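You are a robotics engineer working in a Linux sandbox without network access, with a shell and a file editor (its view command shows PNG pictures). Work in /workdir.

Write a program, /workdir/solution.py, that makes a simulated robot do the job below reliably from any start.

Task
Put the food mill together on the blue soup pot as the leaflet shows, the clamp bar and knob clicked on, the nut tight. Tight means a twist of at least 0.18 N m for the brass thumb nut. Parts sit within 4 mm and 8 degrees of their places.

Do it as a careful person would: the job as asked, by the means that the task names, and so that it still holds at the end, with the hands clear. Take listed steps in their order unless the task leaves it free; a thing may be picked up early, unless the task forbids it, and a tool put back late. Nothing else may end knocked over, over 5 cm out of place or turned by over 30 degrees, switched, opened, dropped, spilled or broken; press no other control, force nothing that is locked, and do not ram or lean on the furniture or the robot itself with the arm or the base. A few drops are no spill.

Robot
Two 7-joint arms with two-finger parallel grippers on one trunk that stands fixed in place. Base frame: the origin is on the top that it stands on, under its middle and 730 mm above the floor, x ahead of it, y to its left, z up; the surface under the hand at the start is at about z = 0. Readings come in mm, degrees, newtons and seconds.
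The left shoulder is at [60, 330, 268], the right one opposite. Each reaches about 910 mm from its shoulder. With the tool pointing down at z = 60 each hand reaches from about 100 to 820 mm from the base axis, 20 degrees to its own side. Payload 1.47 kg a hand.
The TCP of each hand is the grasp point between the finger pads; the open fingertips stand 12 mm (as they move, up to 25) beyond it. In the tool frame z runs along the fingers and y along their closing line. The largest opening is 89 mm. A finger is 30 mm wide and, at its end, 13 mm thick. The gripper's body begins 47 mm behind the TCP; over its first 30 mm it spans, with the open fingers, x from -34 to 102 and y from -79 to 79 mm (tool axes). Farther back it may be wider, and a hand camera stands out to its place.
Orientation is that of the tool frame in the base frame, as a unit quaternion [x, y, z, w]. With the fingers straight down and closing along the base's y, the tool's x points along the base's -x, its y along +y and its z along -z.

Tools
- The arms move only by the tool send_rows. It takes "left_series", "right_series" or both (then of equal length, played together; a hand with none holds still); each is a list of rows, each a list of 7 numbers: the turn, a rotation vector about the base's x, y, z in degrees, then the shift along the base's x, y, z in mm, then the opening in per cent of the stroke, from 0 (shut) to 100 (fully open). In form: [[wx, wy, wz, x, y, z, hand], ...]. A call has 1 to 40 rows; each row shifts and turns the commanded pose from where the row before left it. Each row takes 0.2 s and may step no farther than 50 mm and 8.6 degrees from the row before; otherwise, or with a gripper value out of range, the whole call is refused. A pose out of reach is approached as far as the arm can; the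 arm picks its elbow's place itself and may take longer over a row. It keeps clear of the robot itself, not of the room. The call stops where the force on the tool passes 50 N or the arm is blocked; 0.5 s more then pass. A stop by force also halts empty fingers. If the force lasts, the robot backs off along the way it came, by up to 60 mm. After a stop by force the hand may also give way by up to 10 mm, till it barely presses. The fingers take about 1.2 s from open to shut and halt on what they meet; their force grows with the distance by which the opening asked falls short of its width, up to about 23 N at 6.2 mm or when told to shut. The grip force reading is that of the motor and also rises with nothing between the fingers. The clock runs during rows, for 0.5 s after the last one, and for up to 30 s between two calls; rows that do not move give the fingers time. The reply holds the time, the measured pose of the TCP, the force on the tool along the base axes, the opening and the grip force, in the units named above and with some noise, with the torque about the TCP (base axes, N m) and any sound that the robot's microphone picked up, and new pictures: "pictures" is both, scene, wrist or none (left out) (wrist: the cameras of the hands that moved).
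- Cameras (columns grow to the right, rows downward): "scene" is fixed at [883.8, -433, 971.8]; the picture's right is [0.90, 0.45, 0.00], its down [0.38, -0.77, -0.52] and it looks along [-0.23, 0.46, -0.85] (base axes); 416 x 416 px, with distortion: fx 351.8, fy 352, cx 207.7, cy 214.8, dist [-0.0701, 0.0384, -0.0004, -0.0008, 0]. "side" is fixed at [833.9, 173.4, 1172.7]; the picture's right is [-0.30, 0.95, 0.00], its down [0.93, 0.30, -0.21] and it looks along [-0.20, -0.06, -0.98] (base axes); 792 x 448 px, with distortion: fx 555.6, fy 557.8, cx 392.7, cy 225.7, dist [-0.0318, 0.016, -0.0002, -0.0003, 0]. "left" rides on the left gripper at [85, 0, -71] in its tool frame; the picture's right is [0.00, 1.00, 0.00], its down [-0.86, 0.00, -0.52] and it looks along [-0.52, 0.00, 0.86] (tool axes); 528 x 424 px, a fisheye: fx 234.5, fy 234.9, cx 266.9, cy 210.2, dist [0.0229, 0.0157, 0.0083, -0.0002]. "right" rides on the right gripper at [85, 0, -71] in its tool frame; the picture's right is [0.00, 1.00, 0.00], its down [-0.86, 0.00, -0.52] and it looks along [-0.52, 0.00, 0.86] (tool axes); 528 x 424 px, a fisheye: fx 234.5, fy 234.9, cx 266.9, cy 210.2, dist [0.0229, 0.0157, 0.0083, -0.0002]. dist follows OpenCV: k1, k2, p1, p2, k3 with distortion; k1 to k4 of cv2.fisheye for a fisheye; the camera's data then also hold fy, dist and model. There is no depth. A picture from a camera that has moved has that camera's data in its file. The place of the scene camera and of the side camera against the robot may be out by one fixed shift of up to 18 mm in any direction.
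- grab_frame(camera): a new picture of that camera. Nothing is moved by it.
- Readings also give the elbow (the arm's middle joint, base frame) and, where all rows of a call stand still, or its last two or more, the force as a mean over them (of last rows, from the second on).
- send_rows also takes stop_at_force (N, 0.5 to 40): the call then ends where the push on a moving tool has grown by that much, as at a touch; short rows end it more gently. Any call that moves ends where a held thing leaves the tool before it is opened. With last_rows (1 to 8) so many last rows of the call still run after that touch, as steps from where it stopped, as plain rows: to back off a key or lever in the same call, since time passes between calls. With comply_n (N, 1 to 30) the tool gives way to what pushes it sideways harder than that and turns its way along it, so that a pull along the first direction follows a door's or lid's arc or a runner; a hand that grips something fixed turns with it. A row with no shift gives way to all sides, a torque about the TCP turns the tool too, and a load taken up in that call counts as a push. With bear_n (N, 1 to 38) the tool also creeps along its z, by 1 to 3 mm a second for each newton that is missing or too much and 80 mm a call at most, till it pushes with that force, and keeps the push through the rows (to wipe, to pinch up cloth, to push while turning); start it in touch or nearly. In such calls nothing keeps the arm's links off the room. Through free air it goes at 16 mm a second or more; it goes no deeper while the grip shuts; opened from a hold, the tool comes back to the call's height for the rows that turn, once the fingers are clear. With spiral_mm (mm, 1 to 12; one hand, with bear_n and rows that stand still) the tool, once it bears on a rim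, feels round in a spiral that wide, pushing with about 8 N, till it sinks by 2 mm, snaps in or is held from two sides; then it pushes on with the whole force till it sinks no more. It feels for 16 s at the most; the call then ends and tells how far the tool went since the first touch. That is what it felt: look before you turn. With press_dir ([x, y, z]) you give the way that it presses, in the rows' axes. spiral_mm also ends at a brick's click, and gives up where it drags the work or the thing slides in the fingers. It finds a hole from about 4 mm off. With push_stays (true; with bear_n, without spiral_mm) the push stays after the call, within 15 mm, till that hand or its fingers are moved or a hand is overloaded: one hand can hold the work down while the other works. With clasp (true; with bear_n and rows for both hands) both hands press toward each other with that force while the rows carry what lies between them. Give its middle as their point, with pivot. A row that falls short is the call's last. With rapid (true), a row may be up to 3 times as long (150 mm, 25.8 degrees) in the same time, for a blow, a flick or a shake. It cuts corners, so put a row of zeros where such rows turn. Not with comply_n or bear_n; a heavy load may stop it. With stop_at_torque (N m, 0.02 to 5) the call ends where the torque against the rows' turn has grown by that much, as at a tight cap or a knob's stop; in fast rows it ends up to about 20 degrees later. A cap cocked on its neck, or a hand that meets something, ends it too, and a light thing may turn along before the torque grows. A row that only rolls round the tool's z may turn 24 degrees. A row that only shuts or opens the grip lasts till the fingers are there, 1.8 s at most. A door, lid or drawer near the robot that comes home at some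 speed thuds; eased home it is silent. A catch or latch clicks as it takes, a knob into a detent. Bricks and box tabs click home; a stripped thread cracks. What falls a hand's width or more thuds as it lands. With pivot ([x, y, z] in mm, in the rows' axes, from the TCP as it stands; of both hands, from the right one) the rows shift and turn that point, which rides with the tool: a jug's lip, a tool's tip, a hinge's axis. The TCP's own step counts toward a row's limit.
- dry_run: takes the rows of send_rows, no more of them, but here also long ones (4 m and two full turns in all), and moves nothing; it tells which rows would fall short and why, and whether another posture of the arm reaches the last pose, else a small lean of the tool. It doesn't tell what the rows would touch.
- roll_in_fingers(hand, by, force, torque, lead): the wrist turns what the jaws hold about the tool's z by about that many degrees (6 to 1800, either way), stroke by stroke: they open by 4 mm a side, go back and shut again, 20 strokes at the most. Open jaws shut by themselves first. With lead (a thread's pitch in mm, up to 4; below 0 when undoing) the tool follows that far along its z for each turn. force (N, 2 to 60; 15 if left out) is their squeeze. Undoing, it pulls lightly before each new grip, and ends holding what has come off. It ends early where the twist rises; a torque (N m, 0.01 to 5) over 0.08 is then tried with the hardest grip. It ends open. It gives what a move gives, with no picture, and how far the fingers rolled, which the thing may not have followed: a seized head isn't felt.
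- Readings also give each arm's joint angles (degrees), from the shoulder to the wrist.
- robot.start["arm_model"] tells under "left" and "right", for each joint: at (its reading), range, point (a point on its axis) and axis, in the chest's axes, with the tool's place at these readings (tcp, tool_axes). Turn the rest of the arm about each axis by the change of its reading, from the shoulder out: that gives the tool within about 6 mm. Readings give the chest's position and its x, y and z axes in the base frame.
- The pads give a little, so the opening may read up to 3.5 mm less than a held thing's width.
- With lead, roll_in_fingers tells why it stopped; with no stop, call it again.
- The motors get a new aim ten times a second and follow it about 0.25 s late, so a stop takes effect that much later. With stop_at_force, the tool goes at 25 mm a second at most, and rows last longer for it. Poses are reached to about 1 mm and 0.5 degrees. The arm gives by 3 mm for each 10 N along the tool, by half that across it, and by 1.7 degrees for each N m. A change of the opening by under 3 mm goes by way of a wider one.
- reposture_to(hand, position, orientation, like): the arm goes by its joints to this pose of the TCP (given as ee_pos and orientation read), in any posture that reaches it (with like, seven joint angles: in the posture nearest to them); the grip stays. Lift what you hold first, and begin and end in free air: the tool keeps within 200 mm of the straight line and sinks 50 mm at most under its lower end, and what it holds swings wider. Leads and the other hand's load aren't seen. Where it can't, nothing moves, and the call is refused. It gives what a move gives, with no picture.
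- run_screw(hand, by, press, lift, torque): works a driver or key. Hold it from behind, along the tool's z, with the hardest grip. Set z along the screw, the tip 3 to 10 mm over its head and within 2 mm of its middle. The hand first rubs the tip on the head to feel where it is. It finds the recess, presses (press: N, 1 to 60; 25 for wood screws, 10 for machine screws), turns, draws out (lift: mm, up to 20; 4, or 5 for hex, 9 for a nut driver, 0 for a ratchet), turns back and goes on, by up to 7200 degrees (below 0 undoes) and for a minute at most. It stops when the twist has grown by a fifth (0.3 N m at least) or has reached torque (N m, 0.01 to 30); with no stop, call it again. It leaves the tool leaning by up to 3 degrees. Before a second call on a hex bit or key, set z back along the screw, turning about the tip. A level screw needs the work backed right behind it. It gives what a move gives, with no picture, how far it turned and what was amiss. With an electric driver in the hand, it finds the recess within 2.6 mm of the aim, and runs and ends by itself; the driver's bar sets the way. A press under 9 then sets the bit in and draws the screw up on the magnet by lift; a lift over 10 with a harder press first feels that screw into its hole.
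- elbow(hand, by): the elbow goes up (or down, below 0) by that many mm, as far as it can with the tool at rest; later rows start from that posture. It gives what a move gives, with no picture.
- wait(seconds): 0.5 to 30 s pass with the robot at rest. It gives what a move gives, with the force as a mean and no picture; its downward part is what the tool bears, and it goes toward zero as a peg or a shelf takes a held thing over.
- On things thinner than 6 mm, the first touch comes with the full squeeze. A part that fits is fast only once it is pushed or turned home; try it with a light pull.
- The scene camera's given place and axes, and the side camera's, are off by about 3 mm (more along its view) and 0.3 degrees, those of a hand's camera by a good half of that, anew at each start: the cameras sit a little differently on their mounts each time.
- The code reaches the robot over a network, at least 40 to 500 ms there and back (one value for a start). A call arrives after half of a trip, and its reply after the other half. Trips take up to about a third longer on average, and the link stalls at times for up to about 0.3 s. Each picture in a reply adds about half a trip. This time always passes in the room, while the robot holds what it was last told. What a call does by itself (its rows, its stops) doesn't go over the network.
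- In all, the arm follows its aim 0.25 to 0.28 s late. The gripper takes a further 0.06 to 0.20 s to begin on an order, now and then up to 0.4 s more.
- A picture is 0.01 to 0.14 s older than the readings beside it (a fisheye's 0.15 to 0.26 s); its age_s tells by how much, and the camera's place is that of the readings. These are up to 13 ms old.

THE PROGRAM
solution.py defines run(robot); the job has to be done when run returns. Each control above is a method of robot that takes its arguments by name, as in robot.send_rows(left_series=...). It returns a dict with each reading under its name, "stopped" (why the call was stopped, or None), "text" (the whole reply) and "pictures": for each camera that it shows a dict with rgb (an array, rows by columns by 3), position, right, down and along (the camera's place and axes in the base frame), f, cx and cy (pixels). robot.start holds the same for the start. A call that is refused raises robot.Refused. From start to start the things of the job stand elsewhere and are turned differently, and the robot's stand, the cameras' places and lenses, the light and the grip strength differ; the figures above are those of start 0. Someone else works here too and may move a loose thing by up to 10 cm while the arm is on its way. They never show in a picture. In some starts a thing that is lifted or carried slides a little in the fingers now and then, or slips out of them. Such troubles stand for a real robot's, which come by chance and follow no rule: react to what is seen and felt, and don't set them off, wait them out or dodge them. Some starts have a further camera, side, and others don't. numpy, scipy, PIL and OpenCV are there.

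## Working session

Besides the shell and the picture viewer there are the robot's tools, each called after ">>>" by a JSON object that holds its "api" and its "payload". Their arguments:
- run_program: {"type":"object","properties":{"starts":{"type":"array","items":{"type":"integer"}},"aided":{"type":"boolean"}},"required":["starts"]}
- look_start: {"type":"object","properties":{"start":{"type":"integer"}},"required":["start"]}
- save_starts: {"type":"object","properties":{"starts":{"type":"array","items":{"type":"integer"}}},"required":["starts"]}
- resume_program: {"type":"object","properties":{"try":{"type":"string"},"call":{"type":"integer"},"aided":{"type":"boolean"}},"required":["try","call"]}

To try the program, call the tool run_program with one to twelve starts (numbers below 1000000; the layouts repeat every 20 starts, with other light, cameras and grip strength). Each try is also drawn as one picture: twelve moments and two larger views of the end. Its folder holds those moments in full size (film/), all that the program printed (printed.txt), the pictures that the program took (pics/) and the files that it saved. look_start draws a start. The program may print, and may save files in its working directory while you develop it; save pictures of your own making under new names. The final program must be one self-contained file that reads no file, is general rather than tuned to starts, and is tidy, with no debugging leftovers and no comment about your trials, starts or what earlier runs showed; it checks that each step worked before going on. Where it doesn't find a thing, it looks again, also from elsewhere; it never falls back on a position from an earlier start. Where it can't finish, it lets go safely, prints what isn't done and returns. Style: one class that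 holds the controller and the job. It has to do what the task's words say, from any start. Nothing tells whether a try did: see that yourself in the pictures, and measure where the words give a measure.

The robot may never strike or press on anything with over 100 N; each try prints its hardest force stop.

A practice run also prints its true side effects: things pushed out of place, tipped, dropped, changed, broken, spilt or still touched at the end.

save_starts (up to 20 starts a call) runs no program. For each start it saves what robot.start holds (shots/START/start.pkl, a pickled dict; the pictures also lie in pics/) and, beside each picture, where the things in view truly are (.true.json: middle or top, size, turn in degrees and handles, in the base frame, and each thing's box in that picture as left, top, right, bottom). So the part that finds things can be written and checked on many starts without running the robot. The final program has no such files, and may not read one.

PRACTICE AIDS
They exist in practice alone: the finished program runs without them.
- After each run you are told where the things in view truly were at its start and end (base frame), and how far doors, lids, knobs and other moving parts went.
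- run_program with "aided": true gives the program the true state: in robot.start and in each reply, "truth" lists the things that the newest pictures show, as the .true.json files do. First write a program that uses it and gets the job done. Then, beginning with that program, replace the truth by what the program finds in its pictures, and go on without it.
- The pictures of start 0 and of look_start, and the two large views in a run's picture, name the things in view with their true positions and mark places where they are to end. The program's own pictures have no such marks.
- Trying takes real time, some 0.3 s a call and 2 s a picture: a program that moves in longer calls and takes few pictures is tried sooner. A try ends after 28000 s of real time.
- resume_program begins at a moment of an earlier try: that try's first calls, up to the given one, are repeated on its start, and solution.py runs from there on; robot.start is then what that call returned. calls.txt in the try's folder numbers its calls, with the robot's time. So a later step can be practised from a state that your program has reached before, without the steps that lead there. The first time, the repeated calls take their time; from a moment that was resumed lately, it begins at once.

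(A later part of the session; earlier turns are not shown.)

```bash
cd /workdir && cat src/d_planning.py
```

```text
# ------------------------------------------------------------------------------------- planning

HANDS = {"left": 1, "right": -1}
DOWN = turn(Y * 180)
CELL, CORNER, CELLS = 2.0, np.array([-100.0, -900.0]), (520, 940)
PITCHES = (0, 10, -10, 20, -20, 32, -32, 45, -45, 56, -56, 66, -66)


def hold(width, span, frames, cost=0):
    """Where a part may be gripped: it is width thick over a span of the z axis of each of the frames."""
    return SimpleNamespace(width=width, span=span, frames=frames, cost=cost)


def part(base, seat, gates, *holds):
    """A part sits at seat on its base; on the way down it is lined up at the gates, which are heights above the seat."""
    return SimpleNamespace(base=base, seat=shift(*seat), gates=gates, holds=holds)


RIM = [turn(Z * bearing) @ shift(82, 0, 65) @ turn(Y * 18) @ turn(Z * side)
       for bearing in range(50, 311, 20) for side in (90, -90)]
PARTS = {
    "hopper": part("pot", (0, 0, 70.3), (45, 23), hold(6, (-28, 4), RIM)),
    "disc": part("hopper", (0, 0, 2.5), (90, 8), hold(11.6, (4, 24), turned(AROUND))),
    "paddle": part("disc", (0, 0, 3.2), (85, 17), hold(12.4, (54, 88), turned(AROUND))),
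    "spring": part("paddle", (0, 0, 31), (100, 86, 61), hold(19.6, (1, 29), turned(AROUND))),
    "bar": part("paddle", (0, 0, 54.5), (78, 53, 28, 14), hold(26.6, (10, 30), turned((0, 180)))),
    "crank": part("paddle", (0, 0, 88), (45, 29, 16), hold(22, (0, 13.8), turned((0, 180))),
                  hold(7.6, (4, 28), [shift(62) @ frame for frame in turned(AROUND)], 7)),
    "nut": part("paddle", (0, 0, 109), (26, 8), hold(26.6, (0, 15.6), turned(AROUND))),
    "knob": part("crank", (62, 0, 3.5), (48, 30), hold(25.6, (6, 34), turned(AROUND))),
}


def cells(points):
    return tuple(np.clip((points[:, :2] - CORNER) / CELL, 0, np.subtract(CELLS, 1)).astype(int).T)


def terrain(things, wall):
    """A map of the greatest height of the things at each place, with a wall beyond a given y."""
    heights = np.zeros(CELLS, np.float32)
    for model, pose in things:
        points = carry(pose, model.skin).astype(np.float32)
        np.maximum.at(heights, cells(points), points[:, 2])
    heights[:, CORNER[1] + CELL * np.arange(CELLS[1]) > wall] = 900
    return cv2.dilate(heights, np.ones((3, 3), np.uint8))


def widened(heights, margin):
    size = 2 * round(margin / CELL) + 1
    return cv2.dilate(heights, cv2.getStructuringElement(cv2.MORPH_ELLIPSE, (size, size)))


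def headroom(heights, points):
    return float((points[:, 2] - heights[cells(points)]).min())


@functools.cache
def gripper(narrow, wide):
    """The room that the gripper takes while its opening goes from narrow to wide, with a margin round its body."""
    fingers = [np.array([np.minimum(a[0], b[0]), np.maximum(a[1], b[1])])
               for a, b in zip(finger_boxes(narrow), finger_boxes(wide))]
    side = max(wide / 2 + 37, 52)
    body = [box((-37, 37), (-side, side), (-150, -45)), box((37, 106), (-36, 36), (-120, -45))]
    model = solid(boxes=fingers + body, step=50)
    model.skin = np.vstack([surface(solid(boxes=fingers[:4], step=50), 4), surface(model, 10)])
    return model


def posture(shoulder, tool):
    """The arm with its elbow up: its stretch, the twist, bend and roll of its wrist, and points under its links."""
    along = tool[:3, 2]
    flange = tool[:3, 3] - 246.8 * along
    fore = unit((flange - shoulder) * (1, 1, 0))
    for _ in range(5):
        out = unit(fore - (fore @ along) * along)
        wrist = flange - 76 * out
        stretch = float(np.linalg.norm(wrist - shoulder))
        side = unit(np.array([shoulder[1] - wrist[1], wrist[0] - shoulder[0], 0.0]))
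        cos = np.clip((297.7 ** 2 + stretch ** 2 - 351.2 ** 2) / (2 * 297.7 * stretch), -1, 1)
        elbow = shoulder + 297.7 * carry(turn(side * -math.degrees(math.acos(cos))), unit(wrist - shoulder))
        fore = carry(turn(side * 12.75), unit(wrist - elbow))
    hinge = np.cross(out, along)
    axes = np.vstack([between(elbow, wrist, 40), wrist, between(flange - 60 * along, flange + 100 * along, 40)])
    skirt = np.array([(0, 0, -60), (45, 0, -40), (-45, 0, -40), (0, 45, -40), (0, -45, -40)])
    return SimpleNamespace(stretch=stretch, elbow=elbow, twist=angle_between(hinge, side), bend=angle_between(fore, along),
                           roll=heading((out @ tool[:3, 0], hinge @ tool[:3, 0])),
                           links=(axes[:, None] + skirt).reshape(-1, 3))


def strain(shoulder, tool, rise, heights):
    """The cost of a tool pose to an arm that must also lift it by rise; infinite where it can't."""
    cost = angle_between(tool[:3, 2], -Z) / 25
    for arm in (posture(shoulder, tool), posture(shoulder, shift(z=rise) @ tool)):
        if not (230 < arm.stretch < 640 and 12 < arm.bend < 150 and arm.twist < 115 and abs(arm.roll) < 160
                and headroom(heights, arm.links) > 10):
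            return math.inf
        cost += max(arm.stretch - 590, 0) / 40 + max(abs(arm.roll) - 110, 0) / 60 + max(30 - arm.bend, 0) / 20
    return cost


@functools.cache
def pad_offsets(width, low, high, pitch):
    """The ways to lay the pads over a part's span at this pitch, as (cost, tool's pose in the frame), best first."""
    tip = fingertip(width)
    axis = between(Z * low, Z * high, 0.25)
    options = []
    for slide, depth in itertools.product((0, 5, -5, 10, -10), np.arange((high - low) / 2 + 1.5, -8, -1.5)):
        pose = shift(z=(low + high) / 2) @ turn(Y * pitch) @ DOWN @ shift(slide, 0, depth - tip)
        x, _, z = carry(inverse(pose), axis).T
        contact = 0.25 * np.sum((abs(x) < 14) & (z < tip - 0.5) & (z > tip - 40))
        if contact >= 7:
            options.append((100 / contact + abs(slide) * 0.15 + abs(pitch) / 12 + depth / 50, pose))
    return sorted(options, key=lambda option: option[0])


def plan_move(name, pose, goals, rise, arms, heights):
    """The cheapest grasp that takes a part from its pose to one of the goals, given as (cost, pose).

    arms maps each hand to its shoulder and its tool's present pose. The cost is infinite where there is none.
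    """
    skin = thinned(MODELS[name].skin, 400)
    sites = [(spec, frame) for spec in PARTS[name].holds for frame in spec.frames]
    best, known = SimpleNamespace(cost=math.inf), {}

    def effort(hand, tool, lift):
        key = hand, lift, (np.rint(tool[:3] * (30, 30, 30, 0.2)) + 0.0).tobytes()
        if key not in known:
            known[key] = strain(arms[hand][0], tool, lift, heights)
        return known[key]

    def clear(tool, width, play):
        return headroom(heights, carry(tool, gripper(width + 4, width + play).skin)) > 1.2

    for pitch, (spec, frame), hand in itertools.product(PITCHES, sites, arms):
        offsets = pad_offsets(spec.width, *spec.span, pitch)
        usual = frame @ offsets[0][1]
        tool = pose @ usual
        if spec.cost + offsets[0][0] >= best.cost or tool[2, 2] > -0.35 or abs(tool[2, 1]) > 0.6:
            continue
        start = spec.cost + effort(hand, tool, 60) + 2 * abs(tool[2, 1]) + apart(tool, arms[hand][1]) / 600
        start += np.linalg.norm(rotation_of(tool @ inverse(arms[hand][1]))) / 180
        if start + offsets[0][0] >= best.cost:
            continue
        ends = [(cost + effort(hand, goal @ usual, rise) + abs(wrap(yaw_of(goal) - yaw_of(pose))) / 360, goal)
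                for cost, goal in goals]
        ends = sorted((end for end in ends if end[0] < math.inf), key=lambda end: end[0])
        for (grip_cost, offset), (play, play_cost) in itertools.product(offsets, ((16, 0), (9, 1.5))) if ends else ():
            grip, cost = frame @ offset, start + grip_cost + play_cost
            if cost + ends[0][0] >= best.cost or not clear(pose @ grip, spec.width, play):
                continue
            if distance(gripper(spec.width + play, spec.width + play), carry(inverse(grip), skin)).min() < 0.3:
                continue
            for end_cost, goal in ends:
                if cost + end_cost < best.cost and clear(goal @ grip, spec.width, 12):
                    best = SimpleNamespace(cost=cost + end_cost, name=name, pose=pose, hand=hand, grip=grip, goal=goal,
                                           width=spec.width, gap=spec.width + play)
    return best


def plan_tightening(crank, shoulders, heights, wide):
    """The best way for one hand to turn the nut while the other, lying nearly level, holds the crank's pin."""
    best = SimpleNamespace(cost=math.inf)
    for turner, holder in itertools.permutations(HANDS):
        over = carry(crank, (0, 0, 45))
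        twist = level(over, heading(over - shoulders[turner]) + 180) @ DOWN
        for bearing, lean in itertools.product((0, 15, -15, 30, -30), (75, 82)):
            hold = (level(carry(crank, (62, 0, 22)), yaw_of(crank) + bearing) @ turn(Y * lean) @ turn(Z * 180) @ DOWN
                    @ shift(z=-14))
            cost = strain(shoulders[turner], twist, 20, heights) + abs(bearing) / 15 + (lean - 75) / 10
            for pose in (hold, hold @ shift(z=-60)):
                room = headroom(wide, posture(shoulders[holder], pose).links)
                cost += strain(shoulders[holder], pose, 0, heights) + max(60 - room, 0) / 15
            if cost < best.cost and headroom(heights, carry(hold, gripper(30, 30).skin)) > 3:
                best = SimpleNamespace(cost=cost, turner=turner, twist=twist, holder=holder, hold=hold)
    return best


def attitude(tool):
    """A tool's lean from straight down, as a rotation vector, and its yaw."""
    return rotation_of(swing(-Z, tool[:3, 2])), yaw_of(tool @ DOWN)


def route(shoulder, start, roll, goal, points, heights, step):
    """Poses from start, where the wrist stands at roll, to goal, lifted to keep the points and links over the heights."""
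    (lean, yaw), (goal_lean, goal_yaw) = attitude(start), attitude(goal)
    expected = posture(shoulder, goal).roll - roll + heading(goal[:3, 3] - shoulder) - heading(start[:3, 3] - shoulder)
    spin = expected + wrap(goal_yaw - yaw - expected)
    count = math.ceil(max(apart(start, goal) / step, math.hypot(spin, np.linalg.norm(goal_lean - lean)) * 4 / step, 1))
    poses = [placed(turn(lean + (goal_lean - lean) * share) @ turn(Z * (yaw + spin * share)) @ DOWN,
                    start[:3, 3] + (goal - start)[:3, 3] * share) for share in np.linspace(0, 1, count + 1)]
    needed = np.array([pose[2, 3] - min(headroom(heights, np.vstack([carry(pose, points), posture(shoulder, pose).links])), 0)
                       for pose in poses])
    index = np.arange(count + 1)
    for i, pose in enumerate(poses):
        pose[2, 3] = min(max(pose[2, 3], (needed - 0.8 * step * np.maximum(abs(index - i) - 1, 0)).max()), 420)
    return poses + [goal]
```

```bash
cd /workdir && cat src/a_geometry.py src/b_models.py
```

```text
"""Put the food mill together on the blue soup pot.

Lengths are in mm and angles in degrees. A pose is a 4 x 4 matrix. Every part has a small solid
model, whose pose is found by fitting the model's edges to the hand cameras' pictures.
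"""
import contextlib
import functools
import itertools
import math
import re
from types import SimpleNamespace

import cv2
import numpy as np
from scipy.spatial.transform import Rotation

# ---------------------------------------------------------------------------------------- poses

X, Y, Z = np.eye(3)


def unit(v):
    return v / (np.linalg.norm(v, axis=-1, keepdims=True) + 1e-12)


def shift(x=0.0, y=0.0, z=0.0):
    pose = np.eye(4)
    pose[:3, 3] = x, y, z
    return pose


def turn(vector):
    """The pose that turns by a rotation vector."""
    pose = np.eye(4)
    pose[:3, :3] = cv2.Rodrigues(np.radians(np.asarray(vector, float)))[0]
    return pose


def inverse(pose):
    return np.linalg.inv(pose)


def carry(pose, points):
    return np.asarray(points, float) @ pose[:3, :3].T + pose[:3, 3]


def rotation_of(pose):
    return Rotation.from_matrix(pose[:3, :3]).as_rotvec(degrees=True)


def placed(pose, position):
    """The same orientation at another position."""
    pose = pose.copy()
    pose[:3, 3] = position
    return pose


def heading(vector):
    return math.degrees(math.atan2(vector[1], vector[0]))


def wrap(angle, period=360.0):
    return (angle + period / 2) % period - period / 2


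def angle_between(a, b):
    return math.degrees(math.acos(np.clip(unit(a) @ unit(b), -1, 1)))


def tilt_of(pose):
    return angle_between(pose[:3, 2], Z)


def swing(a, b):
    """The shortest turn from direction a to direction b."""
    axis = np.cross(a, b)
    if np.linalg.norm(axis) < 1e-9:
        axis = np.cross(a, X if abs(a[0]) < 0.9 else Y)
    return turn(unit(axis) * angle_between(a, b))


def yaw_of(pose):
    return heading((swing(pose[:3, 2], Z) @ pose)[:3, 0])


def level(position, yaw=0.0):
    return placed(turn(Z * yaw), position)


def apart(a, b):
    return float(np.linalg.norm(a[:3, 3] - b[:3, 3]))


# --------------------------------------------------------------------------------------- solids


def lathe(profile, frame=shift()):
    """A solid of revolution from an anticlockwise (r, z) outline, about the frame's z."""
    start = np.array(profile, float)
    end = np.roll(start, -1, axis=0)
    normal = unit((end - start) @ np.array([[0.0, -1.0], [1.0, 0.0]]))
    return SimpleNamespace(frame=frame, back=inverse(frame), start=start, end=end, normal=normal)


def rod(radius, bottom, top, frame=shift()):
    return lathe([(0, bottom), (radius, bottom), (radius, top), (0, top)], frame)


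def tube(bore, radius, bottom, top):
    return lathe([(bore, bottom), (radius, bottom), (radius, top), (bore, top)])


def box(xs, ys, zs):
    return np.array([xs, ys, zs], float).T


def solid(lathes=(), boxes=(), lines=(), sheet=(), step=1.5):
    """A model: solids of revolution, boxes, further edges as polylines, and points of a thin sheet."""
    segments = [(a, b) for line in lines for a, b in zip(line[:-1], line[1:])]
    for low, high in boxes:
        corners = [np.where(pick, high, low) for pick in itertools.product((0, 1), repeat=3)]
        segments += [(a, b) for a, b in itertools.combinations(corners, 2) if np.sum(a != b) == 1]
    points, tangents = [np.zeros((0, 3))], [np.zeros((0, 3))]
    for a, b in segments:
        a, b = np.array(a, float), np.array(b, float)
        points.append(between(a, b, step))
        tangents.append(np.tile(unit(b - a), (len(points[-1]), 1)))
    model = SimpleNamespace(lathes=list(lathes), boxes=list(boxes), step=step,
                            points=np.vstack(points), tangents=np.vstack(tangents))
    model.skin = np.vstack([surface(model, min(2.5 * step, 4)), *sheet])
    model.middle = (model.skin.min(axis=0) + model.skin.max(axis=0)) / 2
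    model.radius = np.linalg.norm(model.skin - model.middle, axis=1).max()
    return model


def between(a, b, step):
    count = max(1, round(np.linalg.norm(b - a) / step))
    return a + (b - a) * ((np.arange(count) + 0.5) / count)[:, None]


def ring(radius, z, step):
    """Points and tangents of a circle about the z axis."""
    angle = np.linspace(0, 2 * np.pi, max(8, round(2 * np.pi * radius / step)), endpoint=False)
    cos, sin = np.cos(angle), np.sin(angle)
    return np.c_[radius * cos, radius * sin, z + 0 * cos], np.c_[-sin, cos, 0 * cos]


def lathe_edges(body, eye, step):
    """The creases and outlines of a solid of revolution as seen from eye."""
    eye = carry(body.back, eye)
    reach, bearing = math.hypot(eye[0], eye[1]) + 1e-9, math.atan2(eye[1], eye[0])
    points, tangents = [], []
    for i, ((r0, z0), (r1, z1), normal) in enumerate(zip(body.start, body.end, body.normal)):
        if r0 > 0:
            circle, along = ring(r0, z0, step)
            before = body.normal[i - 1]
            if before @ normal > 0.8:
                sight = np.c_[circle[:, :2] @ eye[:2] / r0 - r0, eye[2] - circle[:, 2]]
                outline = (sight @ before) * (sight @ normal) < 0
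                circle, along = circle[outline], along[outline]
            points.append(circle)
            tangents.append(along)
        if normal[0] > 1e-6:
            cos = (r0 + normal[1] / normal[0] * (z0 - eye[2])) / reach
            for angle in (bearing - math.acos(cos), bearing + math.acos(cos)) if abs(cos) < 1 else ():
                out = np.array([math.cos(angle), math.sin(angle), 0.0])
                a, b = out * (r0 + 0.02) + Z * z0, out * (r1 + 0.02) + Z * z1
                points.append(between(a, b, step))
                tangents.append(np.tile(unit(b - a), (len(points[-1]), 1)))
    return carry(body.frame, np.vstack(points)), np.vstack(tangents) @ body.frame[:3, :3].T


def hidden(model, points, eye):
    """Which of the points the model hides from eye (all in the model's frame)."""
    result = np.zeros(len(points), bool)
    length = np.linalg.norm(eye - points, axis=1, keepdims=True)
    with np.errstate(all="ignore"):
        for low, high in model.boxes:
            way = (eye - points) / length
            t0, t1 = (low + 0.02 - points) / way, (high - 0.02 - points) / way
            enter = np.maximum(np.minimum(t0, t1).max(axis=1), 0)
            result |= np.minimum(np.maximum(t0, t1).min(axis=1), length[:, 0]) > enter + 0.3
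        for body in model.lathes:
            p = carry(body.back, points)
            way = (carry(body.back, eye) - p) / length
            (r0, z0), (r1, z1) = body.start.T, body.end.T
            z1 = np.where(z1 == z0, z0 + 1e-3, z1)
            slope = (r1 - r0) / (z1 - z0)
            r, dr = r0 + slope * (p[:, 2:] - z0), slope * way[:, 2:]
            a = (way[:, :2] ** 2).sum(axis=1, keepdims=True) - dr * dr
            b = (p[:, :2] * way[:, :2]).sum(axis=1, keepdims=True) - r * dr
            c = (p[:, :2] ** 2).sum(axis=1, keepdims=True) - r * r
            root = np.sqrt(b * b - a * c)
            for t in ((-b - root) / a, (-b + root) / a):
                share = (p[:, 2:] + t * way[:, 2:] - z0) / (z1 - z0)
                result |= ((t > 0.5) & (t < length) & (share > 0) & (share < 1) & (r0 + r1 > 0)).any(axis=1)
    return result


def visible_edges(model, eye):
    parts = [(model.points, model.tangents)] + [lathe_edges(body, eye, model.step) for body in model.lathes]
    points, tangents = np.vstack([p for p, _ in parts]), np.vstack([t for _, t in parts])
    seen = ~hidden(model, points, eye)
    return points[seen], tangents[seen]


def distance(model, points):
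    """The distance of points from the model's surface, below zero inside a box."""
    result = np.full(len(points), np.inf)
    for low, high in model.boxes:
        out = np.maximum(low - points, points - high)
        result = np.minimum(result, np.linalg.norm(np.maximum(out, 0), axis=1) + np.minimum(out.max(axis=1), 0))
    for body in model.lathes:
        p = carry(body.back, points)
        flat = np.c_[np.hypot(p[:, 0], p[:, 1]), p[:, 2]][:, None] - body.start
        edge = body.end - body.start
        share = np.clip((flat * edge).sum(axis=2) / (edge * edge).sum(axis=1), 0, 1)
        result = np.minimum(result, np.linalg.norm(flat - share[..., None] * edge, axis=2).min(axis=1))
    return result


def surface(model, step):
    """Points spread over the model's surface."""
    points = [model.points[::max(1, round(step / model.step))]]
    for low, high in model.boxes:
        axes = [np.linspace(a, b, 2 + int((b - a) / step)) for a, b in zip(low, high)]
        grid = np.stack(np.meshgrid(*axes), axis=-1).reshape(-1, 3)
        points.append(grid[((grid == low) | (grid == high)).any(axis=1)])
    for body in model.lathes:
        for a, b in zip(body.start, body.end):
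            points += [carry(body.frame, ring(r, z, step)[0]) for r, z in [a, *between(a, b, step)] if r > 0]
    return np.vstack(points)


# --------------------------------------------------------------------------------------- models

RED, BRASS, GREY, WOOD, BUSY = range(6, 11)
AROUND = range(0, 360, 15)


def fingertip(gap):
    """How far the fingertips stand beyond the TCP at this opening."""
    return math.sqrt(55.3 ** 2 - (gap / 2 - 9) ** 2) - 30.2


def finger_outline():
    """Edges of the open fingers, in the tool's frame."""
    y, z = 44.6, fingertip(88.85)
    lines = [[(-12, y, z), (12, y, z)], [(-15.1, y, z - 3), (-15.1, y, z - 28)],
             [(15.2, y + 6.8, z - 2), (15.2, y + 6.8, z - 10)], [(15.2, y + 2.5, z - 1.1), (15.2, y + 5.8, z - 1.1)]]
    return solid(lines=[np.array(line) * (1, side, 1) for line in lines for side in (1, -1)], step=0.7)


def finger_boxes(gap, margin=0.0):
    y, z = gap / 2, fingertip(gap)
    half = [box((-15, 15), (y, y + 7), (z - 44, z)), box((-15, 15), (y + 7, y + 14), (z - 44, z - 13)),
            box((-19, 19), (y + 1, y + 24), (-47, z - 40))]
    return [np.sort(b * (1, side, 1), axis=0) + np.array([[-margin], [margin]]) for b in half for side in (1, -1)]


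def blade(radius, count):
    """Points of the paddle's blade, which rises anticlockwise from the paddle's x axis."""
    angle = np.radians(np.linspace(0, 330.5, count))
    return np.c_[radius * np.cos(angle), radius * np.sin(angle), 2 + 3.4 * angle]


def turned(yaws, *rests):
    return [turn(Z * yaw) @ turn(rest) for rest in rests or [(0, 0, 0)] for yaw in yaws]


def kind(model, rests, colour=None, patch=lambda skin: skin):
    """Give a model the ways it may lie, and the colour that a patch of its skin shows."""
    model.rests, model.colour, model.patch = rests, colour, patch(model.skin)
    return model


UPRIGHT = turned([0])
BOARD = box((-139, 139), (-149.5, 149.5), (0, 8.5))
MODELS = {
    "counter": kind(solid(lines=[[(-400, -603, 0), (0, -603, 0), (0, 603, 0), (-400, 603, 0)]], step=8),
                    turned(np.arange(-3, 3.1, 0.5))),
    "leaflet": kind(solid(boxes=[box((-0.5, 0), (-211, 211), (0, 302))], step=6),
                    turned(np.arange(-24, 24.1, 1.5), Y * -29.4), GREY, lambda skin: skin[skin[:, 2] < 45]),
    "board": kind(solid(boxes=[BOARD], step=6), turned(range(0, 180, 2)), WOOD, lambda skin: skin[skin[:, 2] > 8]),
    "fittings": kind(solid([rod(5.4, 9, 29, shift(-64, 75))],
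                           [box((104.5, 115.5), (-45.5, 45.5), (9, 14))]), UPRIGHT),
    "pot": kind(solid([lathe([(0, 0), (70.1, 0), (70.6, 88.8), (66.9, 88.4), (66.8, 5.5), (0, 5.5)])], step=3),
                UPRIGHT, GREY, lambda skin: skin[skin[:, 2] > 88]),
    "hopper": kind(solid([lathe([(52.7, 0), (62, 0), (67, 19), (77.9, 19), (77.9, 21.5), (69.5, 21.5), (84.6, 68.6),
                                 (82.6, 70.8), (61.2, 2), (52.7, 2)]),
                          lathe([(0, 96), (7.5, 96), (9.5, 112), (9.5, 158), (5.5, 166), (0, 166)],
                                shift(z=47.5) @ turn(Y * 90))],
                         [box((80, 96), (-8, 8), (46, 50))], step=3),
                   turned(range(0, 360, 6)), RED, lambda skin: skin[skin[:, 0] > 100]),
    "disc": kind(solid([rod(58.4, 0, 3), lathe([(0, 3), (5.8, 3), (5.8, 23), (4, 25.7), (0, 25.7)])], step=2),
                 UPRIGHT + turned(AROUND[::2], Y * 10, Y * 159), GREY),
    "paddle": kind(solid([rod(13, 10, 31), rod(6.25, 31, 88),
                          lathe([(0, 101.3), (3, 101.3), (3, 111.2), (1.7, 112.7), (0, 112.7)])],
                         [box((-3.8, 3.8), (-3.8, 3.8), (88, 101.3))], [[(13, 0, 2), *blade(54, 121), (11.3, -6.4, 21.6)]],
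                         [blade(radius, 2 * radius) for radius in range(16, 54, 4)]),
                   turned(AROUND[::2], Y * 0, Y * 18, Y * -18, X * 18, X * -18) + turned(AROUND, Y * 116, Y * -116),
                   GREY, lambda skin: skin[skin[:, 2] < 25]),
    "spring": kind(solid([tube(7.4, 9.4, 1, 29)], step=1), UPRIGHT + turned(AROUND[:12], Y * 90), BUSY),
    "bar": kind(solid([tube(7.5, 13.7, 9.5, 30.3)],
                      [box(sorted((9 * side, 90 * side)), (-10.7, 10.7), (10, 15.6)) for side in (1, -1)]
                      + [box(sorted((87 * side, 90 * side)), (-10.2, 10.2), (0, 10)) for side in (1, -1)]),
                turned(range(0, 180, 5), X * 0, X * 180) + turned(range(0, 360, 6), X * 90), RED),
    "crank": kind(solid([lathe([(0, 3.5), (3.9, 3.5), (3.9, 28.2), (2.6, 29.7), (0, 29.7)], shift(62))],
                        [box((-11, 4.5), (4.5, 11), (0, 13.8)), box((4.5, 11), (-4.5, 11), (0, 13.8)),
                         box((-4.5, 11), (-11, -4.5), (0, 13.8)), box((-11, -4.5), (-11, 4.5), (0, 13.8)),
                         box((11, 71.6), (-8, 8), (0, 3.5))], step=1),
                  turned(range(0, 360, 10), Y * 0, Y * 14, Y * -14, X * 25, X * -25, X * 90, X * -90, Y * 165), GREY),
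    "nut": kind(solid([lathe([(3.15, 0), (13.2, 0), (13.2, 14.9), (12.7, 15.6), (3.15, 15.6)])], step=1),
                UPRIGHT + turned(AROUND[::3], Y * 30) + turned(AROUND[:12], Y * 90), BRASS),
    "knob": kind(solid([lathe([(0, 0), (9, 0), (12.1, 10.6), (12.9, 22.3), (11.9, 33.1), (5.3, 37.7), (0, 38)])], step=1),
                 UPRIGHT + turned(AROUND, Y * 90), RED),
}
END_FOR_END = {name: shift(z=length) @ turn(X * 180) for name, length in (("spring", 30), ("knob", 39))}
MOUNT = shift(85.15, 0, -70.25) @ turn(Y * -31.125) @ turn(Z * 90)
```

```bash
cd /workdir && cat src/c_vision.py; cat debug.py; cat lg.sh mk.sh ed.py; cat dev.py
```

```text
# --------------------------------------------------------------------------------------- vision

CHANNELS = np.array([[1 / 3, 1 / 3, 1 / 3], [1.2, -1.2, 0], [0.8, 0.8, -1.6]], np.float32)
SPAN = 280


def slopes_of(rgb):
    """The gradients of brightness and colour along columns and rows, as shares of the brightness."""
    smooth = cv2.GaussianBlur(rgb, (0, 0), 0.6) @ CHANNELS.T
    scale = 1 / (cv2.GaussianBlur(smooth[..., 0], (0, 0), 2.0) + 40)[..., None]
    return [cv2.Scharr(smooth, cv2.CV_32F, *order) * scale / 32 for order in ((1, 0), (0, 1))]


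def chroma_of(rgb):
    logs = np.log(cv2.GaussianBlur(rgb, (0, 0), 0.8) + 6)
    return logs[..., :2] - logs[..., 1:]


def make_view(picture, tool, mount, gap=None):
    """A hand camera's picture with its pose, its gradients, and the posed solids that cover part of it."""
    rgb, camera = picture["rgb"].astype(np.float32), tool @ mount
    covers = [] if gap is None else [(solid(boxes=finger_boxes(gap, 1), step=50), tool)]
    return SimpleNamespace(rgb=rgb, slopes=slopes_of(rgb), tool=tool, camera=camera, eye=camera[:3, 3], covers=covers,
                           k=picture["dist"], focal=np.array([picture["f"], picture["fy"]]),
                           centre=np.array([picture["cx"], picture["cy"]]) - 0.5, overhead=None)


def find_mount(pictures):
    """How a hand's camera sits on its tool, from pictures of the open fingers."""
    views = [make_view(picture, shift(), MOUNT) for picture in pictures]
    offset, _ = fit_edges(finger_outline(), shift(), views, (3, 3, 3, 0.1, 0.1, 0.15), (10, 4, 2, 2))
    return inverse(offset) @ MOUNT


def counter_chroma(views):
    """The counter's colour as the camera of these views renders it."""
    grid = np.stack(np.meshgrid(np.arange(280, 660, 8.0), np.arange(-450, 450, 8.0), 0), axis=-1).reshape(-1, 3)
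    seen = np.vstack([sample(chroma_of(view.rgb), project(view, grid))[in_sight(view, grid)] for view in views])
    chroma = np.median(seen[seen.sum(axis=1) < np.percentile(seen.sum(axis=1), 20) + 0.2], axis=0)
    for _ in range(8):
        chroma = np.average(seen, axis=0, weights=np.exp(-((seen - chroma) ** 2).sum(axis=1) / 0.04 ** 2) + 1e-12)
    return chroma


def add_colours(view, counter):
    """Give a view its maps of red, brass, grey, wood and fine texture."""
    warm, yellow = np.moveaxis(chroma_of(view.rgb) - counter.astype(np.float32), -1, 0)
    red = np.clip((warm - 0.45) / 0.3, 0, 1)
    brass = np.clip((yellow - 1.2 * warm - 0.2) / 0.25, 0, 1)
    grey = np.clip((-yellow - 0.015) / 0.05, 0, 1) * (1 - red)
    wood = np.clip((warm + yellow - 0.15) / 0.15, 0, 1) * (1 - red) * (1 - brass)
    gx, gy = (slope[..., 0] for slope in view.slopes)
    xx, xy, yy = (cv2.GaussianBlur(product, (0, 0), 2.5) for product in (gx * gx, gx * gy, gy * gy))
    weaker = np.sqrt(np.maximum(xx + yy - np.hypot(xx - yy, 2 * xy), 0) / 2)
    busy = np.clip((weaker - 0.01) / 0.025, 0, 1) * (1 - red) * (1 - brass) * (1 - wood)
    view.colours = np.dstack([red, brass, grey, wood, busy])
    return view


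def project(view, points):
    """The pixels of points in a fisheye view."""
    p = (points - view.eye) @ view.camera[:3, :3]
    radius = np.hypot(p[..., 0], p[..., 1]) + 1e-9
    angle = np.arctan2(radius, p[..., 2])
    square, k = angle * angle, view.k
    bent = angle * (1 + square * (k[0] + square * (k[1] + square * (k[2] + square * k[3]))))
    return p[..., :2] * (bent / radius)[..., None] * view.focal + view.centre


def sample(image, pixels):
    """The image's values at an array of pixels with two or three dimensions."""
    flat = pixels.reshape(len(pixels), -1, 2).astype(np.float32)
    values = cv2.remap(image, flat, None, cv2.INTER_LINEAR)
    return values.reshape(pixels.shape[:-1] + image.shape[2:])


def in_sight(view, points, others=()):
    """Which of the points lie in the picture, hidden by neither the view's covers nor the others."""
    pixels = project(view, points)
    seen = (np.linalg.norm(pixels - view.centre, axis=1) < 258) & (pixels[:, 1] > 4) & (pixels[:, 1] < 335)
    rays = unit(points - view.eye)
    for model, pose in [*view.covers, *others]:
        towards = carry(pose, model.middle) - view.eye
        near = seen & (towards @ towards - (rays @ towards) ** 2 < model.radius ** 2 + 4)
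        if near.any():
            back = inverse(pose)
            seen[near] = ~hidden(model, carry(back, points[near]), carry(back, view.eye))
    return seen


def edge_evidence(model, pose, view, reach, others, pivot):
    """For each visible edge point: how it moves with a shift and a turn, and the edges found across it."""
    points, tangents = visible_edges(model, carry(inverse(pose), view.eye))
    points, tangents = carry(pose, points), tangents @ pose[:3, :3].T
    seen = in_sight(view, points, others)
    if not seen.any():
        return None
    points, tangents = points[seen], tangents[seen]
    offsets = np.arange(-2 * reach - 1, 2 * reach + 1.5) / 2
    pixels = project(view, points)
    by_axis = (project(view, points[:, None] + 0.1 * np.eye(3)) - pixels[:, None]) * 10
    along = np.einsum("na,nap->np", tangents, by_axis)
    share = np.minimum(np.linalg.norm(along, axis=1) * model.step / 2, 1)
    across = unit(along) @ np.array([[0.0, 1.0], [-1.0, 0.0]])
    motion = np.einsum("nap,np->na", by_axis, across)
    jacobian = np.c_[motion, np.cross(points - pivot, motion) * np.pi / 180]
    probes = pixels[:, None] + offsets[:, None] * across[:, None]
    gx, gy = (sample(slope, probes) for slope in view.slopes)
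    square = ((gx * across[:, :1, None] + gy * across[:, 1:, None]) ** 2).sum(axis=2)
    strength = np.sqrt(square) * (square / ((gx * gx + gy * gy).sum(axis=2) + 1e-12)) ** 2
    left, here, right = np.sqrt(square[:, :-2]), np.sqrt(square[:, 1:-1]), np.sqrt(square[:, 2:])
    peak = (here > left) & (here >= right)
    places = offsets[1:-1] + peak * 0.25 * (right - left) / np.maximum(2 * here - left - right, 1e-9)
    strength = strength[:, 1:-1] ** 1.5
    return jacobian, places, peak * strength / (strength + 0.025 ** 1.5), share


def fit_together(things, views, spread, reaches=(8, 4, 2), others=(), frame=None):
    """Move posed models as one body onto the views' edges.

    spread: how far they may be off along and about the frame's axes (the base's, at the first thing's middle).
    Gives the motion and the share of their edges that the pictures bear out.
    """
    frame = shift(*carry(things[0][1], things[0][0].middle)) if frame is None else frame
    axes = np.kron(np.eye(2), frame[:3, :3])
    prior = axes @ np.diag(1 / np.square(spread)) @ axes.T
    motion, total, score = np.eye(4), np.zeros(6), 0.0
    for reach in reaches:
        pivot = carry(motion, frame[:3, 3])
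        moved = [(model, motion @ pose) for model, pose in things]
        found = [edge_evidence(*thing, view, reach, [*others, *moved[:i], *moved[i + 1:]], pivot)
                 for i, thing in enumerate(moved) for view in views]
        if not any(found):
            return motion, 0.0
        jacobian, places, strength, share = (np.concatenate(item) for item in zip(*filter(None, found)))
        change = np.zeros(6)
        for width in np.geomspace(reach / 2, max(reach / 5, 0.6), 8):
            belief = strength * np.exp(-0.5 * ((places - (jacobian @ change)[:, None]) / width) ** 2)
            mass = belief.sum(axis=1) + 1e-9
            weighted = jacobian.T * (share * mass / (mass + 0.25)) / (6 * width ** 2 + 2)
            change = np.linalg.solve(weighted @ jacobian + prior,
                                     weighted @ ((belief * places).sum(axis=1) / mass) - prior @ total)
        near = strength * np.exp(-0.5 * ((places - (jacobian @ change)[:, None]) / 0.8) ** 2)
        score = float(near.max(axis=1) @ share / (share.sum() + 5))
        motion = shift(*(pivot + change[:3])) @ turn(change[3:]) @ shift(*-pivot) @ motion
        total += change
    return motion, score


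def fit_edges(model, pose, views, spread, reaches=(8, 4, 2), others=(), frame=None):
    motion, score = fit_together([(model, pose)], views, spread, reaches, others, frame)
    return motion @ pose, score


def thinned(points, most):
    return points[np.linspace(0, len(points) - 1, min(most, len(points))).astype(int)]


def colour_share(model, pose, views, others=()):
    """How much of the model's patch shows its colour."""
    if model.colour is None:
        return 1.0
    patch = carry(pose, thinned(model.patch, 200))
    values = np.concatenate([sample(view.colours, project(view, patch))[in_sight(view, patch, others), model.colour - RED]
                             for view in views])
    return float(values.sum() / (len(values) + 10))


def overhead(view):
    """A view's edges in six directions and its colours, as a camera that looks straight down would see them."""
    if view.overhead is None:
        offsets = np.arange(-SPAN, SPAN + 1) / view.focal[0]
        rays = np.stack(np.meshgrid(offsets, offsets, -1.0, indexing="ij"), axis=-1)[:, :, 0]
        pixels = project(view, view.eye + rays)
        gy, gx = slopes_of(sample(view.rgb, pixels))
        xx, xy, yy = ((a * b).sum(axis=2) for a, b in ((gx, gx), (gx, gy), (gy, gy)))
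        edges = []
        for angle in np.radians(range(0, 180, 30)):
            square = np.maximum(xx * math.sin(angle) ** 2 - xy * math.sin(2 * angle) + yy * math.cos(angle) ** 2, 0)
            strength = square * (square / (xx + yy + 1e-12)) ** 6
            edges.append(strength / (strength + 0.02 ** 2))
        maps = np.dstack([*edges, sample(view.colours, pixels)])
        view.overhead = (maps * 255).astype(np.uint8), rays[::5, ::5]
    return view.overhead


def layer_maker(views, xs, ys, floor, others, free):
    """Gives a function from a height to the views' mean overhead maps on the free part of a level grid that high."""
    mask = free(np.stack(np.meshgrid(xs, ys, 0, indexing="ij"), axis=-1).reshape(-1, 3)).reshape(len(xs), len(ys))
    sources = []
    for view in views:
        maps, rays = overhead(view)
        drop = view.eye[2] - floor
        seen = in_sight(view, view.eye + rays.reshape(-1, 3) * drop, others).reshape(rays.shape[:2])
        weight = cv2.resize((seen / (rays * rays).sum(axis=2) ** 2).astype(np.float32), maps.shape[:2]) / drop
        size = int((xs[1] - xs[0]) * view.focal[0] / drop) + 1 | 1
        edges = cv2.dilate(maps[..., :RED].copy(), np.ones((size, size), np.uint8))
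        sources.append((view, weight, np.moveaxis(np.dstack([edges, maps[..., RED:]]), -1, 0)))

    @functools.cache
    def layer(z):
        total, mass = np.zeros((BUSY + 1, len(xs), len(ys)), np.float32), np.full((len(xs), len(ys)), 2e-4, np.float32)
        for view, weight, maps in sources:
            scale = view.focal[0] / max(view.eye[2] - z, 1)
            rows, columns = (np.rint((axis - at) * scale + SPAN).astype(int) for axis, at in zip((xs, ys), view.eye))
            i, j = (slice(*np.searchsorted(index, (0, 2 * SPAN))) for index in (rows, columns))
            part = weight[rows[i]][:, columns[j]]
            total[:, i, j] += maps[:, rows[i]][:, :, columns[j]] * part
            mass[i, j] += part
        return (total * mask / mass).astype(np.uint8)
    return layer


def marks(model, rest):
    """A model lying on z = 0 about the z axis: its pose, and its edges and colour as rows of x, y, z, channel."""
    skin = carry(rest, model.skin)
    pose = shift(*-carry(rest, model.middle)[:2], -skin[:, 2].min()) @ rest
    points, tangents = visible_edges(model, carry(inverse(pose), (1, 1, 400)))
    tangents = tangents @ pose[:3, :3].T
    edges = np.c_[carry(pose, points), np.rint(np.arctan2(tangents[:, 1], tangents[:, 0]) * 6 / np.pi) % 6]
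    groups = [thinned(edges[(np.abs(tangents[:, 2]) < 0.9) & (edges[:, 2] < 110)], 50)]
    if model.colour is not None:
        groups.append(np.insert(carry(pose, thinned(model.patch, 24)), 3, model.colour, axis=1))
    return pose, groups


def guesses(model, views, window, floor, others, count, free=lambda points: np.ones(len(points), bool)):
    """The poses, with their middles in a window ((x, x), (y, y)), that match the views best at a rough look."""
    cell, rim = max(3.0, model.step), int(model.radius / max(3.0, model.step)) + 2
    xs, ys = (np.arange(low - rim * cell, high + rim * cell, cell) for low, high in window)
    layer = layer_maker(views, xs, ys, floor, others, free)
    rows, columns, found = len(xs) - 2 * rim, len(ys) - 2 * rim, []
    for rest in model.rests:
        pose, groups = marks(model, rest)
        score = np.ones((rows, columns), np.float32)
        for group in groups:
            total = np.zeros((rows, columns), np.uint16)
            for i, j, z, channel in np.rint(group / (cell, cell, 4, 1)).astype(int) + (rim, rim, 0, 0):
                total += layer(floor + 4 * z)[channel, i:i + rows, j:j + columns]
            score *= total / np.float32(255 * len(group)) + np.float32(0.1)
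        for _ in range(3):
            i, j = np.unravel_index(score.argmax(), score.shape)
            found.append((score[i, j], shift(xs[i + rim], ys[j + rim], floor) @ pose))
            score[max(i - 8, 0):i + 9, max(j - 8, 0):j + 9] = 0
    chosen = []
    for _, pose in sorted(found, key=lambda item: -item[0]):
        close = [other for other in chosen if np.linalg.norm(carry(pose - other, model.middle)) < 40]
        if len(close) < count / 2 and len(chosen) < count and all(misfit(model, pose, other) > 1 for other in close):
            chosen.append(pose)
    return chosen


def misfit(model, a, b):
    """How far two poses of a model differ, in steps that an edge fit can bridge."""
    return max(np.linalg.norm(carry(a - b, model.middle)) / 8, np.linalg.norm(rotation_of(a @ inverse(b))) / 20)


def best_views(model, pose, views, others, count=3):
    """The views that show most of a model, and largest."""
    skin = carry(pose, thinned(model.skin, 60))
    worth = [in_sight(view, skin, others).mean() ** 2 / np.linalg.norm(skin[0] - view.eye) for view in views]
    return [views[i] for i in np.argsort(worth)[::-1][:count] if worth[i] > 0.15 * max(worth)]


def refine(model, poses, views, spread, others=(), plausible=lambda pose: True):
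    """Fit each of the poses; gives the best plausible one and its score."""
    best = None, 0.0
    for pose in poses:
        useful = best_views(model, pose, views, others, 3 if model.radius < 150 else 8)
        if useful:
            pose, score = fit_edges(model, pose, useful, spread, (6, 4, 2, 2), others)
            share = colour_share(model, pose, useful, others)
            score *= min(1, 0.15 + share * (2.5 if model.colour == GREY else 1.4))
            best = (pose, score) if score > best[1] and plausible(pose) else best
    return best


import pickle, time, traceback
np.set_printoptions(precision=1, suppress=True, linewidth=200)
LOG = SimpleNamespace(calls=0, looks=[], truth={}, job=None)
def desc(T): return f"{T[:3,3]} y{yaw_of(T):.1f} t{tilt_of(T):.1f}"
def say(*a): print(f"{LOG.job.reading['time_s']:.0f}s #{LOG.calls}", *a)
def versus(name, pose):
    t = LOG.truth.get(name)
    if not t or pose is None: return ''
    return f"[err {carry(pose, MODELS[name].middle) - t['centre']} y{t['yaw']:.0f} t{t['tilt']}]"
def wrapm(name, after):
    f = getattr(FoodMillJob, name)
    def g(self, *a, **k):
        LOG.job = self
        r = f(self, *a, **k); after(self, r, *a, **k); return r
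    setattr(FoodMillJob, name, g)
def _note(s, r, reply):
    LOG.calls += 1
    for t in reply.get('truth') or []: LOG.truth[{'arm': 'crank'}.get(t['name'].split()[-1], t['name'].split()[-1])] = t
    for l in reply['text'].split('\n'):
        if not l.startswith(('time_s', 'left_', 'right_', 'chest')) and 'allow a turn' not in l and 'so far' not in l: say('   !', l[:230])
wrapm('note', _note)
def _shots(s, r, hands):
    for hand, p, tool, gap in r:
        LOG.looks.append(dict(call=LOG.calls, hand=hand, png=cv2.imencode('.png', p['rgb'])[1], pic={k: v for k, v in p.items() if k != 'rgb'}, tool=tool, gap=gap,
                              poses=dict(s.poses), built=list(s.built), load=s.load and dict(vars(s.load)), truth=dict(LOG.truth), ruled=list(s.ruled_out)))
wrapm('shots', _shots)
wrapm('search', lambda s, r, name, views, around=None: say('search', name, f'{r[1]:.2f}', r[0] is not None and desc(r[0]), versus(name, r[0])) if around is not None or s.built else None)
wrapm('approach', lambda s, p, name: say('APPROACH', name, p and f"{p.hand} final={p.final} cost {p.cost:.1f} w{p.width} gap {p.gap} grip {p.grip[:3,3]} pitch {angle_between(p.grip[:3,2],-Z):.0f} goalyaw {yaw_of(p.goal):.0f} j {np.round(s.reading[p.hand+'_joint angles']).astype(int)}"))
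wrapm('pick_up', lambda s, r, p: say('pick_up', r, 'gap', s.gap(p.hand)))
_mg = FoodMillJob.measure_grip
def mg(s, view):
    g = s.load.grip; r = _mg(s, view); d = inverse(s.load.grip) @ g
    say('  grip', r, 'moved(tool)', (inverse(s.load.grip) - inverse(g))[:3, 3], rotation_of(d), f'{LOG.score:.2f}', 'gap', s.gap(s.load.hand), versus(s.load.name, s.held_pose())); return r
FoodMillJob.measure_grip = mg
_fe, _ft = fit_edges, fit_together
def fit_together(things, *a, **k):
    r = _ft(things, *a, **k); LOG.score = r[1]; LOG.scores = getattr(LOG, 'scores', [])[-3:] + [round(r[1], 2)]; return r
_tr = FoodMillJob.track
def tr(s, views, base):
    p, b = s.poses['pot'], s.poses[base]; r = _tr(s, views, base)
    say('  track', r, LOG.scores[-2:], 'pot', (s.poses['pot'] - p)[:3, 3], base, (s.poses[base] - b)[:3, 3], desc(s.poses[base])); return r
FoodMillJob.track = tr
_mv = FoodMillJob.move
def mv(s, hand, pose, step=20, **k):
    r = _mv(s, hand, pose, step, **k)
    if 'stop_at_force' in k and (not r or apart(s.tool(hand), pose) > 1.5):
        say('    guarded', r, 'left', (s.tool(hand) - pose)[:3, 3], 'F', s.reading[hand + '_wrist_force'], s.load and 'part ' + desc(s.held_pose()))
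    return r
FoodMillJob.move = mv
_st = FoodMillJob.settle
def st(s, hand, pose, within=0.3):
    c = LOG.calls; e = (s.tool(hand) - pose)[:3, 3]; _st(s, hand, pose, within)
    if LOG.calls - c > 2: say('    settle', LOG.calls - c, e, '->', (s.tool(hand) - pose)[:3, 3], rotation_of(s.tool(hand) @ inverse(pose)))
FoodMillJob.settle = st
wrapm('lower', lambda s, r, stations, radius: say('lower', r, desc(s.held_pose()), 'aim', desc(stations[-1])))
wrapm('click', lambda s, r, heard: say('click', r, desc(s.held_pose())))
wrapm('sits_right', lambda s, r, name, hand: say('SITS', name, r, LOG.scores[-2:], name in s.poses and (desc(s.poses[name]), 'off', (inverse(s.seat(name, 0)) @ s.poses[name])[:3, 3], versus(name, s.poses[name]))))
wrapm('survey', lambda s, r, *a: say('survey', a))
wrapm('set_down', lambda s, r, *a: say('set down'))
wrapm('tighten', lambda s, r: say('tightened', desc(s.poses['nut']), LOG.truth.get('nut')))
_run = run
def run(robot):
    try:
        _run(robot)
    except Exception:
        print(traceback.format_exc()[-900:])
    j = LOG.job
    say('END', j.built, f'cpu {time.process_time():.0f}')
    pickle.dump(dict(looks=LOG.looks, mounts=j.mounts, chromas=j.chromas, counter=j.counter, fixtures=[p for _, p in j.fixtures], poses=j.poses), open('log.pkl', 'wb'))
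#!/bin/sh
sed -e 's/; the commanded pose.*//; s/the force on the tool changed by as much as was asked/F/; s/array//g' runs/$1/printed.txt | grep -v "! stopped in row.*: F" | cut -c1-${2:-190}
cat src/*.py $1 > solution.py
def sub(f,a,b):
    import glob
    f=glob.glob(f'/workdir/src/{f}_*.py')[0]
    s=open(f).read(); assert s.count(a)==1,(f,a,s.count(a)); open(f,'w').write(s.replace(a,b))
import glob,pickle,json,sys,time
import numpy as np
np.set_printoptions(precision=2,suppress=True,linewidth=170)
for _f in sorted(glob.glob('/workdir/src/*.py')): exec(compile(open(_f).read(),_f,'exec'))
def L(run,n): return pickle.load(open(f'/workdir/runs/{run}/{n}.pkl','rb'))
def campose(p):
    T=np.eye(4); M=np.array([p['right'],p['down'],p['along']]).T; u,_,vt=np.linalg.svd(M); T[:3,:3]=u@vt; T[:3,3]=p['position']; return T
def sheet(ims,cols,out='/workdir/v/a.png'):
    ims=[np.clip(i,0,255).astype(np.uint8) for i in ims]
    ims=[np.repeat(i[...,None],3,2) if i.ndim==2 else i for i in ims]
    while len(ims)%cols: ims.append(np.zeros_like(ims[0]))
    cv2.imwrite(out,np.vstack([np.hstack(ims[i:i+cols]) for i in range(0,len(ims),cols)])[...,::-1])
def overlay(view,items,n=400,others=(),pad=8,label=None,dots=True):
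    px=[]
    for m,pose in items:
        p,_=visible_edges(m,carry(inverse(pose),view.camera[:3,3])); p=carry(pose,p)
        px.append(project(view,p[in_sight(view,p,others)]))
    allp=px[0] if len(px[0]) else project(view,carry(items[0][1],items[0][0].skin))
    lo,hi=allp.min(0),allp.max(0); c=(lo+hi)/2; h=(hi-lo).max()/2+pad; s=n/(2*h)
    M=np.array([[s,0,-(c[0]-h)*s],[0,s,-(c[1]-h)*s]])
    im=np.clip(cv2.warpAffine(view.rgb,M,(n,n),flags=cv2.INTER_CUBIC),0,255).astype(np.uint8)
    for q,col in zip(px,[(0,255,0),(0,255,255),(255,0,255)]*5):
        for u in (q-(c-h))*s if dots else []: cv2.circle(im,(int(u[0]*16),int(u[1]*16)),14,col,-1,cv2.LINE_AA,4)
    if label: cv2.putText(im,label,(4,16),0,0.5,(255,255,0),1)
    return im
def desc(T): return f"{T[:3,3]} yaw {yaw_of(T):.1f} tilt {tilt_of(T):.1f}"
def nominal():
    M=np.eye(4); a=math.radians(31.125)
    M[:3,:3]=np.array([[0,1,0],[-math.cos(a),0,-math.sin(a)],[-math.sin(a),0,math.cos(a)]]).T; M[:3,3]=[85.15,0,-70.25]; return M
def pert(M,x): return placed(turn(x[3:6])@M,M[:3,3]+x[:3])
def joint(views,setup,x,sig,reaches=(8,4,2,2)):
    """setup(x)-> list of (model,pose,view index,camera pose). generic GN"""
    x=np.array(x,float); x0=x.copy(); prior=np.diag(1/np.square(sig))
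    for reach in reaches:
        base=setup(x); alt=[setup(x+0.01*e) for e in np.eye(len(x))]; F=[]
        for k,(m,T,i,C) in enumerate(base):
            views[i].camera=C; e=edge_evidence(m,T,views[i],reach,())
            if not e: continue
            rel=inverse(C)@T@shift(*m.middle); D=[]
            for a in alt:
                d=inverse(rel)@inverse(a[k][3])@a[k][1]@shift(*m.middle); D.append(np.r_[d[:3,3],rotation_of(d)]/0.01)
            F.append((e[0]@np.array(D).T,*e[1:]))
        J,pl,st,sh=(np.concatenate(i) for i in zip(*F)); ch=np.zeros(len(x))
        for w in np.geomspace(reach/2,max(reach/5,.6),8):
            be=st*np.exp(-.5*((pl-(J@ch)[:,None])/w)**2); ma=be.sum(1)+1e-9
            W=J.T*(sh*ma/(ma+.25))/(6*w*w+2); ch=np.linalg.solve(W@J+prior,W@((be*pl).sum(1)/ma)-prior@(x-x0))
        x+=ch
    sc=(st*np.exp(-.5*((pl-(J@ch)[:,None])/.8)**2)).max(1)@sh/sh.sum()
    return x,sc,np.sqrt(np.diag(np.linalg.inv(W@J+prior)))
def hough(views,T,rr,zz,res=0.25,arc=(0,360),per=False):
    rs=np.arange(*rr,res); zs=np.arange(*zz,res)[::-1]; ang=np.radians(np.linspace(*arc,72,endpoint=False)); out=[]
    R_,Z_=np.meshgrid(rs,zs)
    for v in views:
        acc=np.zeros(R_.shape)
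        for a in ang:
            P=np.stack([R_*np.cos(a),R_*np.sin(a),Z_],-1); u=project(v,carry(T,P)); t=unit(project(v,carry(T,P+.1*np.array([-np.sin(a),np.cos(a),0])))-u)
            gx,gy=(sample(s,u) for s in v.slopes); g=np.linalg.norm(-gx*t[...,1:]+gy*t[...,:1],axis=-1); gt=np.linalg.norm(gx*t[...,:1]+gy*t[...,1:],axis=-1)
            acc+=np.clip(np.minimum(g,.12)-gt,0,None)
        out.append(acc/len(ang))
    im=np.mean(out,0); return im,rs,zs
def showh(im,rs,zs,s=8,step=5):
    k=s*(rs[1]-rs[0]); o=cv2.applyColorMap(np.clip(cv2.resize(im,None,fx=k,fy=k,interpolation=cv2.INTER_CUBIC)/im.max()*255,0,255).astype(np.uint8),cv2.COLORMAP_INFERNO)[...,::-1].copy()
    for r in range(int(np.ceil(rs[0]/step))*step,int(rs[-1])+1,step): cv2.putText(o,str(r),(int((r-rs[0])*s),10),0,.35,(0,255,0)); o[::3,int((r-rs[0])*s)]=90
    for z in range(int(np.ceil(zs[-1]/step))*step,int(zs[0])+1,step): cv2.putText(o,str(z),(0,int((zs[0]-z)*s)),0,.35,(0,255,0)); o[int((zs[0]-z)*s),::3]=90
    return o
def peaks(im,rs,zs,n=8):
    m=(im==cv2.dilate(im,np.ones((7,7)))); i,j=np.nonzero(m); o=np.argsort(-im[i,j])[:n]
    return [(round(rs[j[k]],2),round(zs[i[k]],2),round(im[i[k],j[k]],3)) for k in o]
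from scipy.spatial import cKDTree
def alledges(m,eye): return np.vstack([m.points]+[lathe_edges(b,eye,m.step)[0] for b in m.lathes])
def joint(views,setup,x,sig,reaches=(8,4,2,2),others=()):
    x=np.array(x,float); x0=x.copy(); prior=np.diag(1/np.square(sig))
    for reach in reaches:
        base=setup(x); alt=[setup(x+0.05*e) for e in np.eye(len(x))]; F=[]
        for k,(m,T,i,C) in enumerate(base):
            v=views[i]; v.camera=C; e=edge_evidence(m,T,v,reach,others)
            if not e: continue
            eye=carry(inverse(T),C[:3,3]); P,_=visible_edges(m,eye); P=P[in_sight(v,carry(T,P),others)]
            rel=inverse(C)@T; D=[]
            for a in alt:
                m2=a[k][0]; Q=P
                if m2 is not m:
                    A=alledges(m2,eye); Q=A[cKDTree(A).query(P)[1]]
                    Q=np.where(np.linalg.norm(Q-P,axis=1,keepdims=True)>0.3,P,Q)
                D.append(((carry(inverse(rel)@inverse(a[k][3])@a[k][1],Q)-P)*e[0][:,:3]).sum(1)/0.05)
            F.append((np.array(D).T,*e[1:]))
        J,pl,st,sh=(np.concatenate(i) for i in zip(*F)); ch=np.zeros(len(x))
        for w in np.geomspace(reach/2,max(reach/5,.6),8):
            be=st*np.exp(-.5*((pl-(J@ch)[:,None])/w)**2); ma=be.sum(1)+1e-9
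            W=J.T*(sh*ma/(ma+.25))/(6*w*w+2); ch=np.linalg.solve(W@J+prior,W@((be*pl).sum(1)/ma)-prior@(x-x0))
        x+=ch
    sc=(st*np.exp(-.5*((pl-(J@ch)[:,None])/.8)**2)).max(1)@sh/sh.sum()
    return x,sc,np.sqrt(np.diag(np.linalg.inv(W@J+prior)))
import functools
def cached(f):
    g=functools.lru_cache(None)(lambda t:f(*t)); return lambda x:g(tuple(np.round(x,5)))
class Fake:
    Refused=KeyError
    def __init__(s,n): s.start=pickle.load(open(f'/workdir/shots/{n%20}/start.pkl','rb'))
def survey(s):
    P=pickle.load(open(glob.glob(f'/workdir/runs/01[01]_start{s}/survey.pkl')[0],'rb'))
    if s in(2,18): P=P[:6]
    J=FoodMillJob(Fake(s)); shots=[(p['hand'],p,p['tool'],p['gap']) for p in P]; J.calibrate(shots); V=[J.view_of(*x) for x in shots]
    T={}
    for p in P:
        for t in p['truth']: T[{'arm':'crank'}.get(t['name'].split()[-1],t['name'].split()[-1])+(('L' if t['centre'][1]>100 else 'R') if 'board' in t['name'] else '')]=t
    return J,V,T
```

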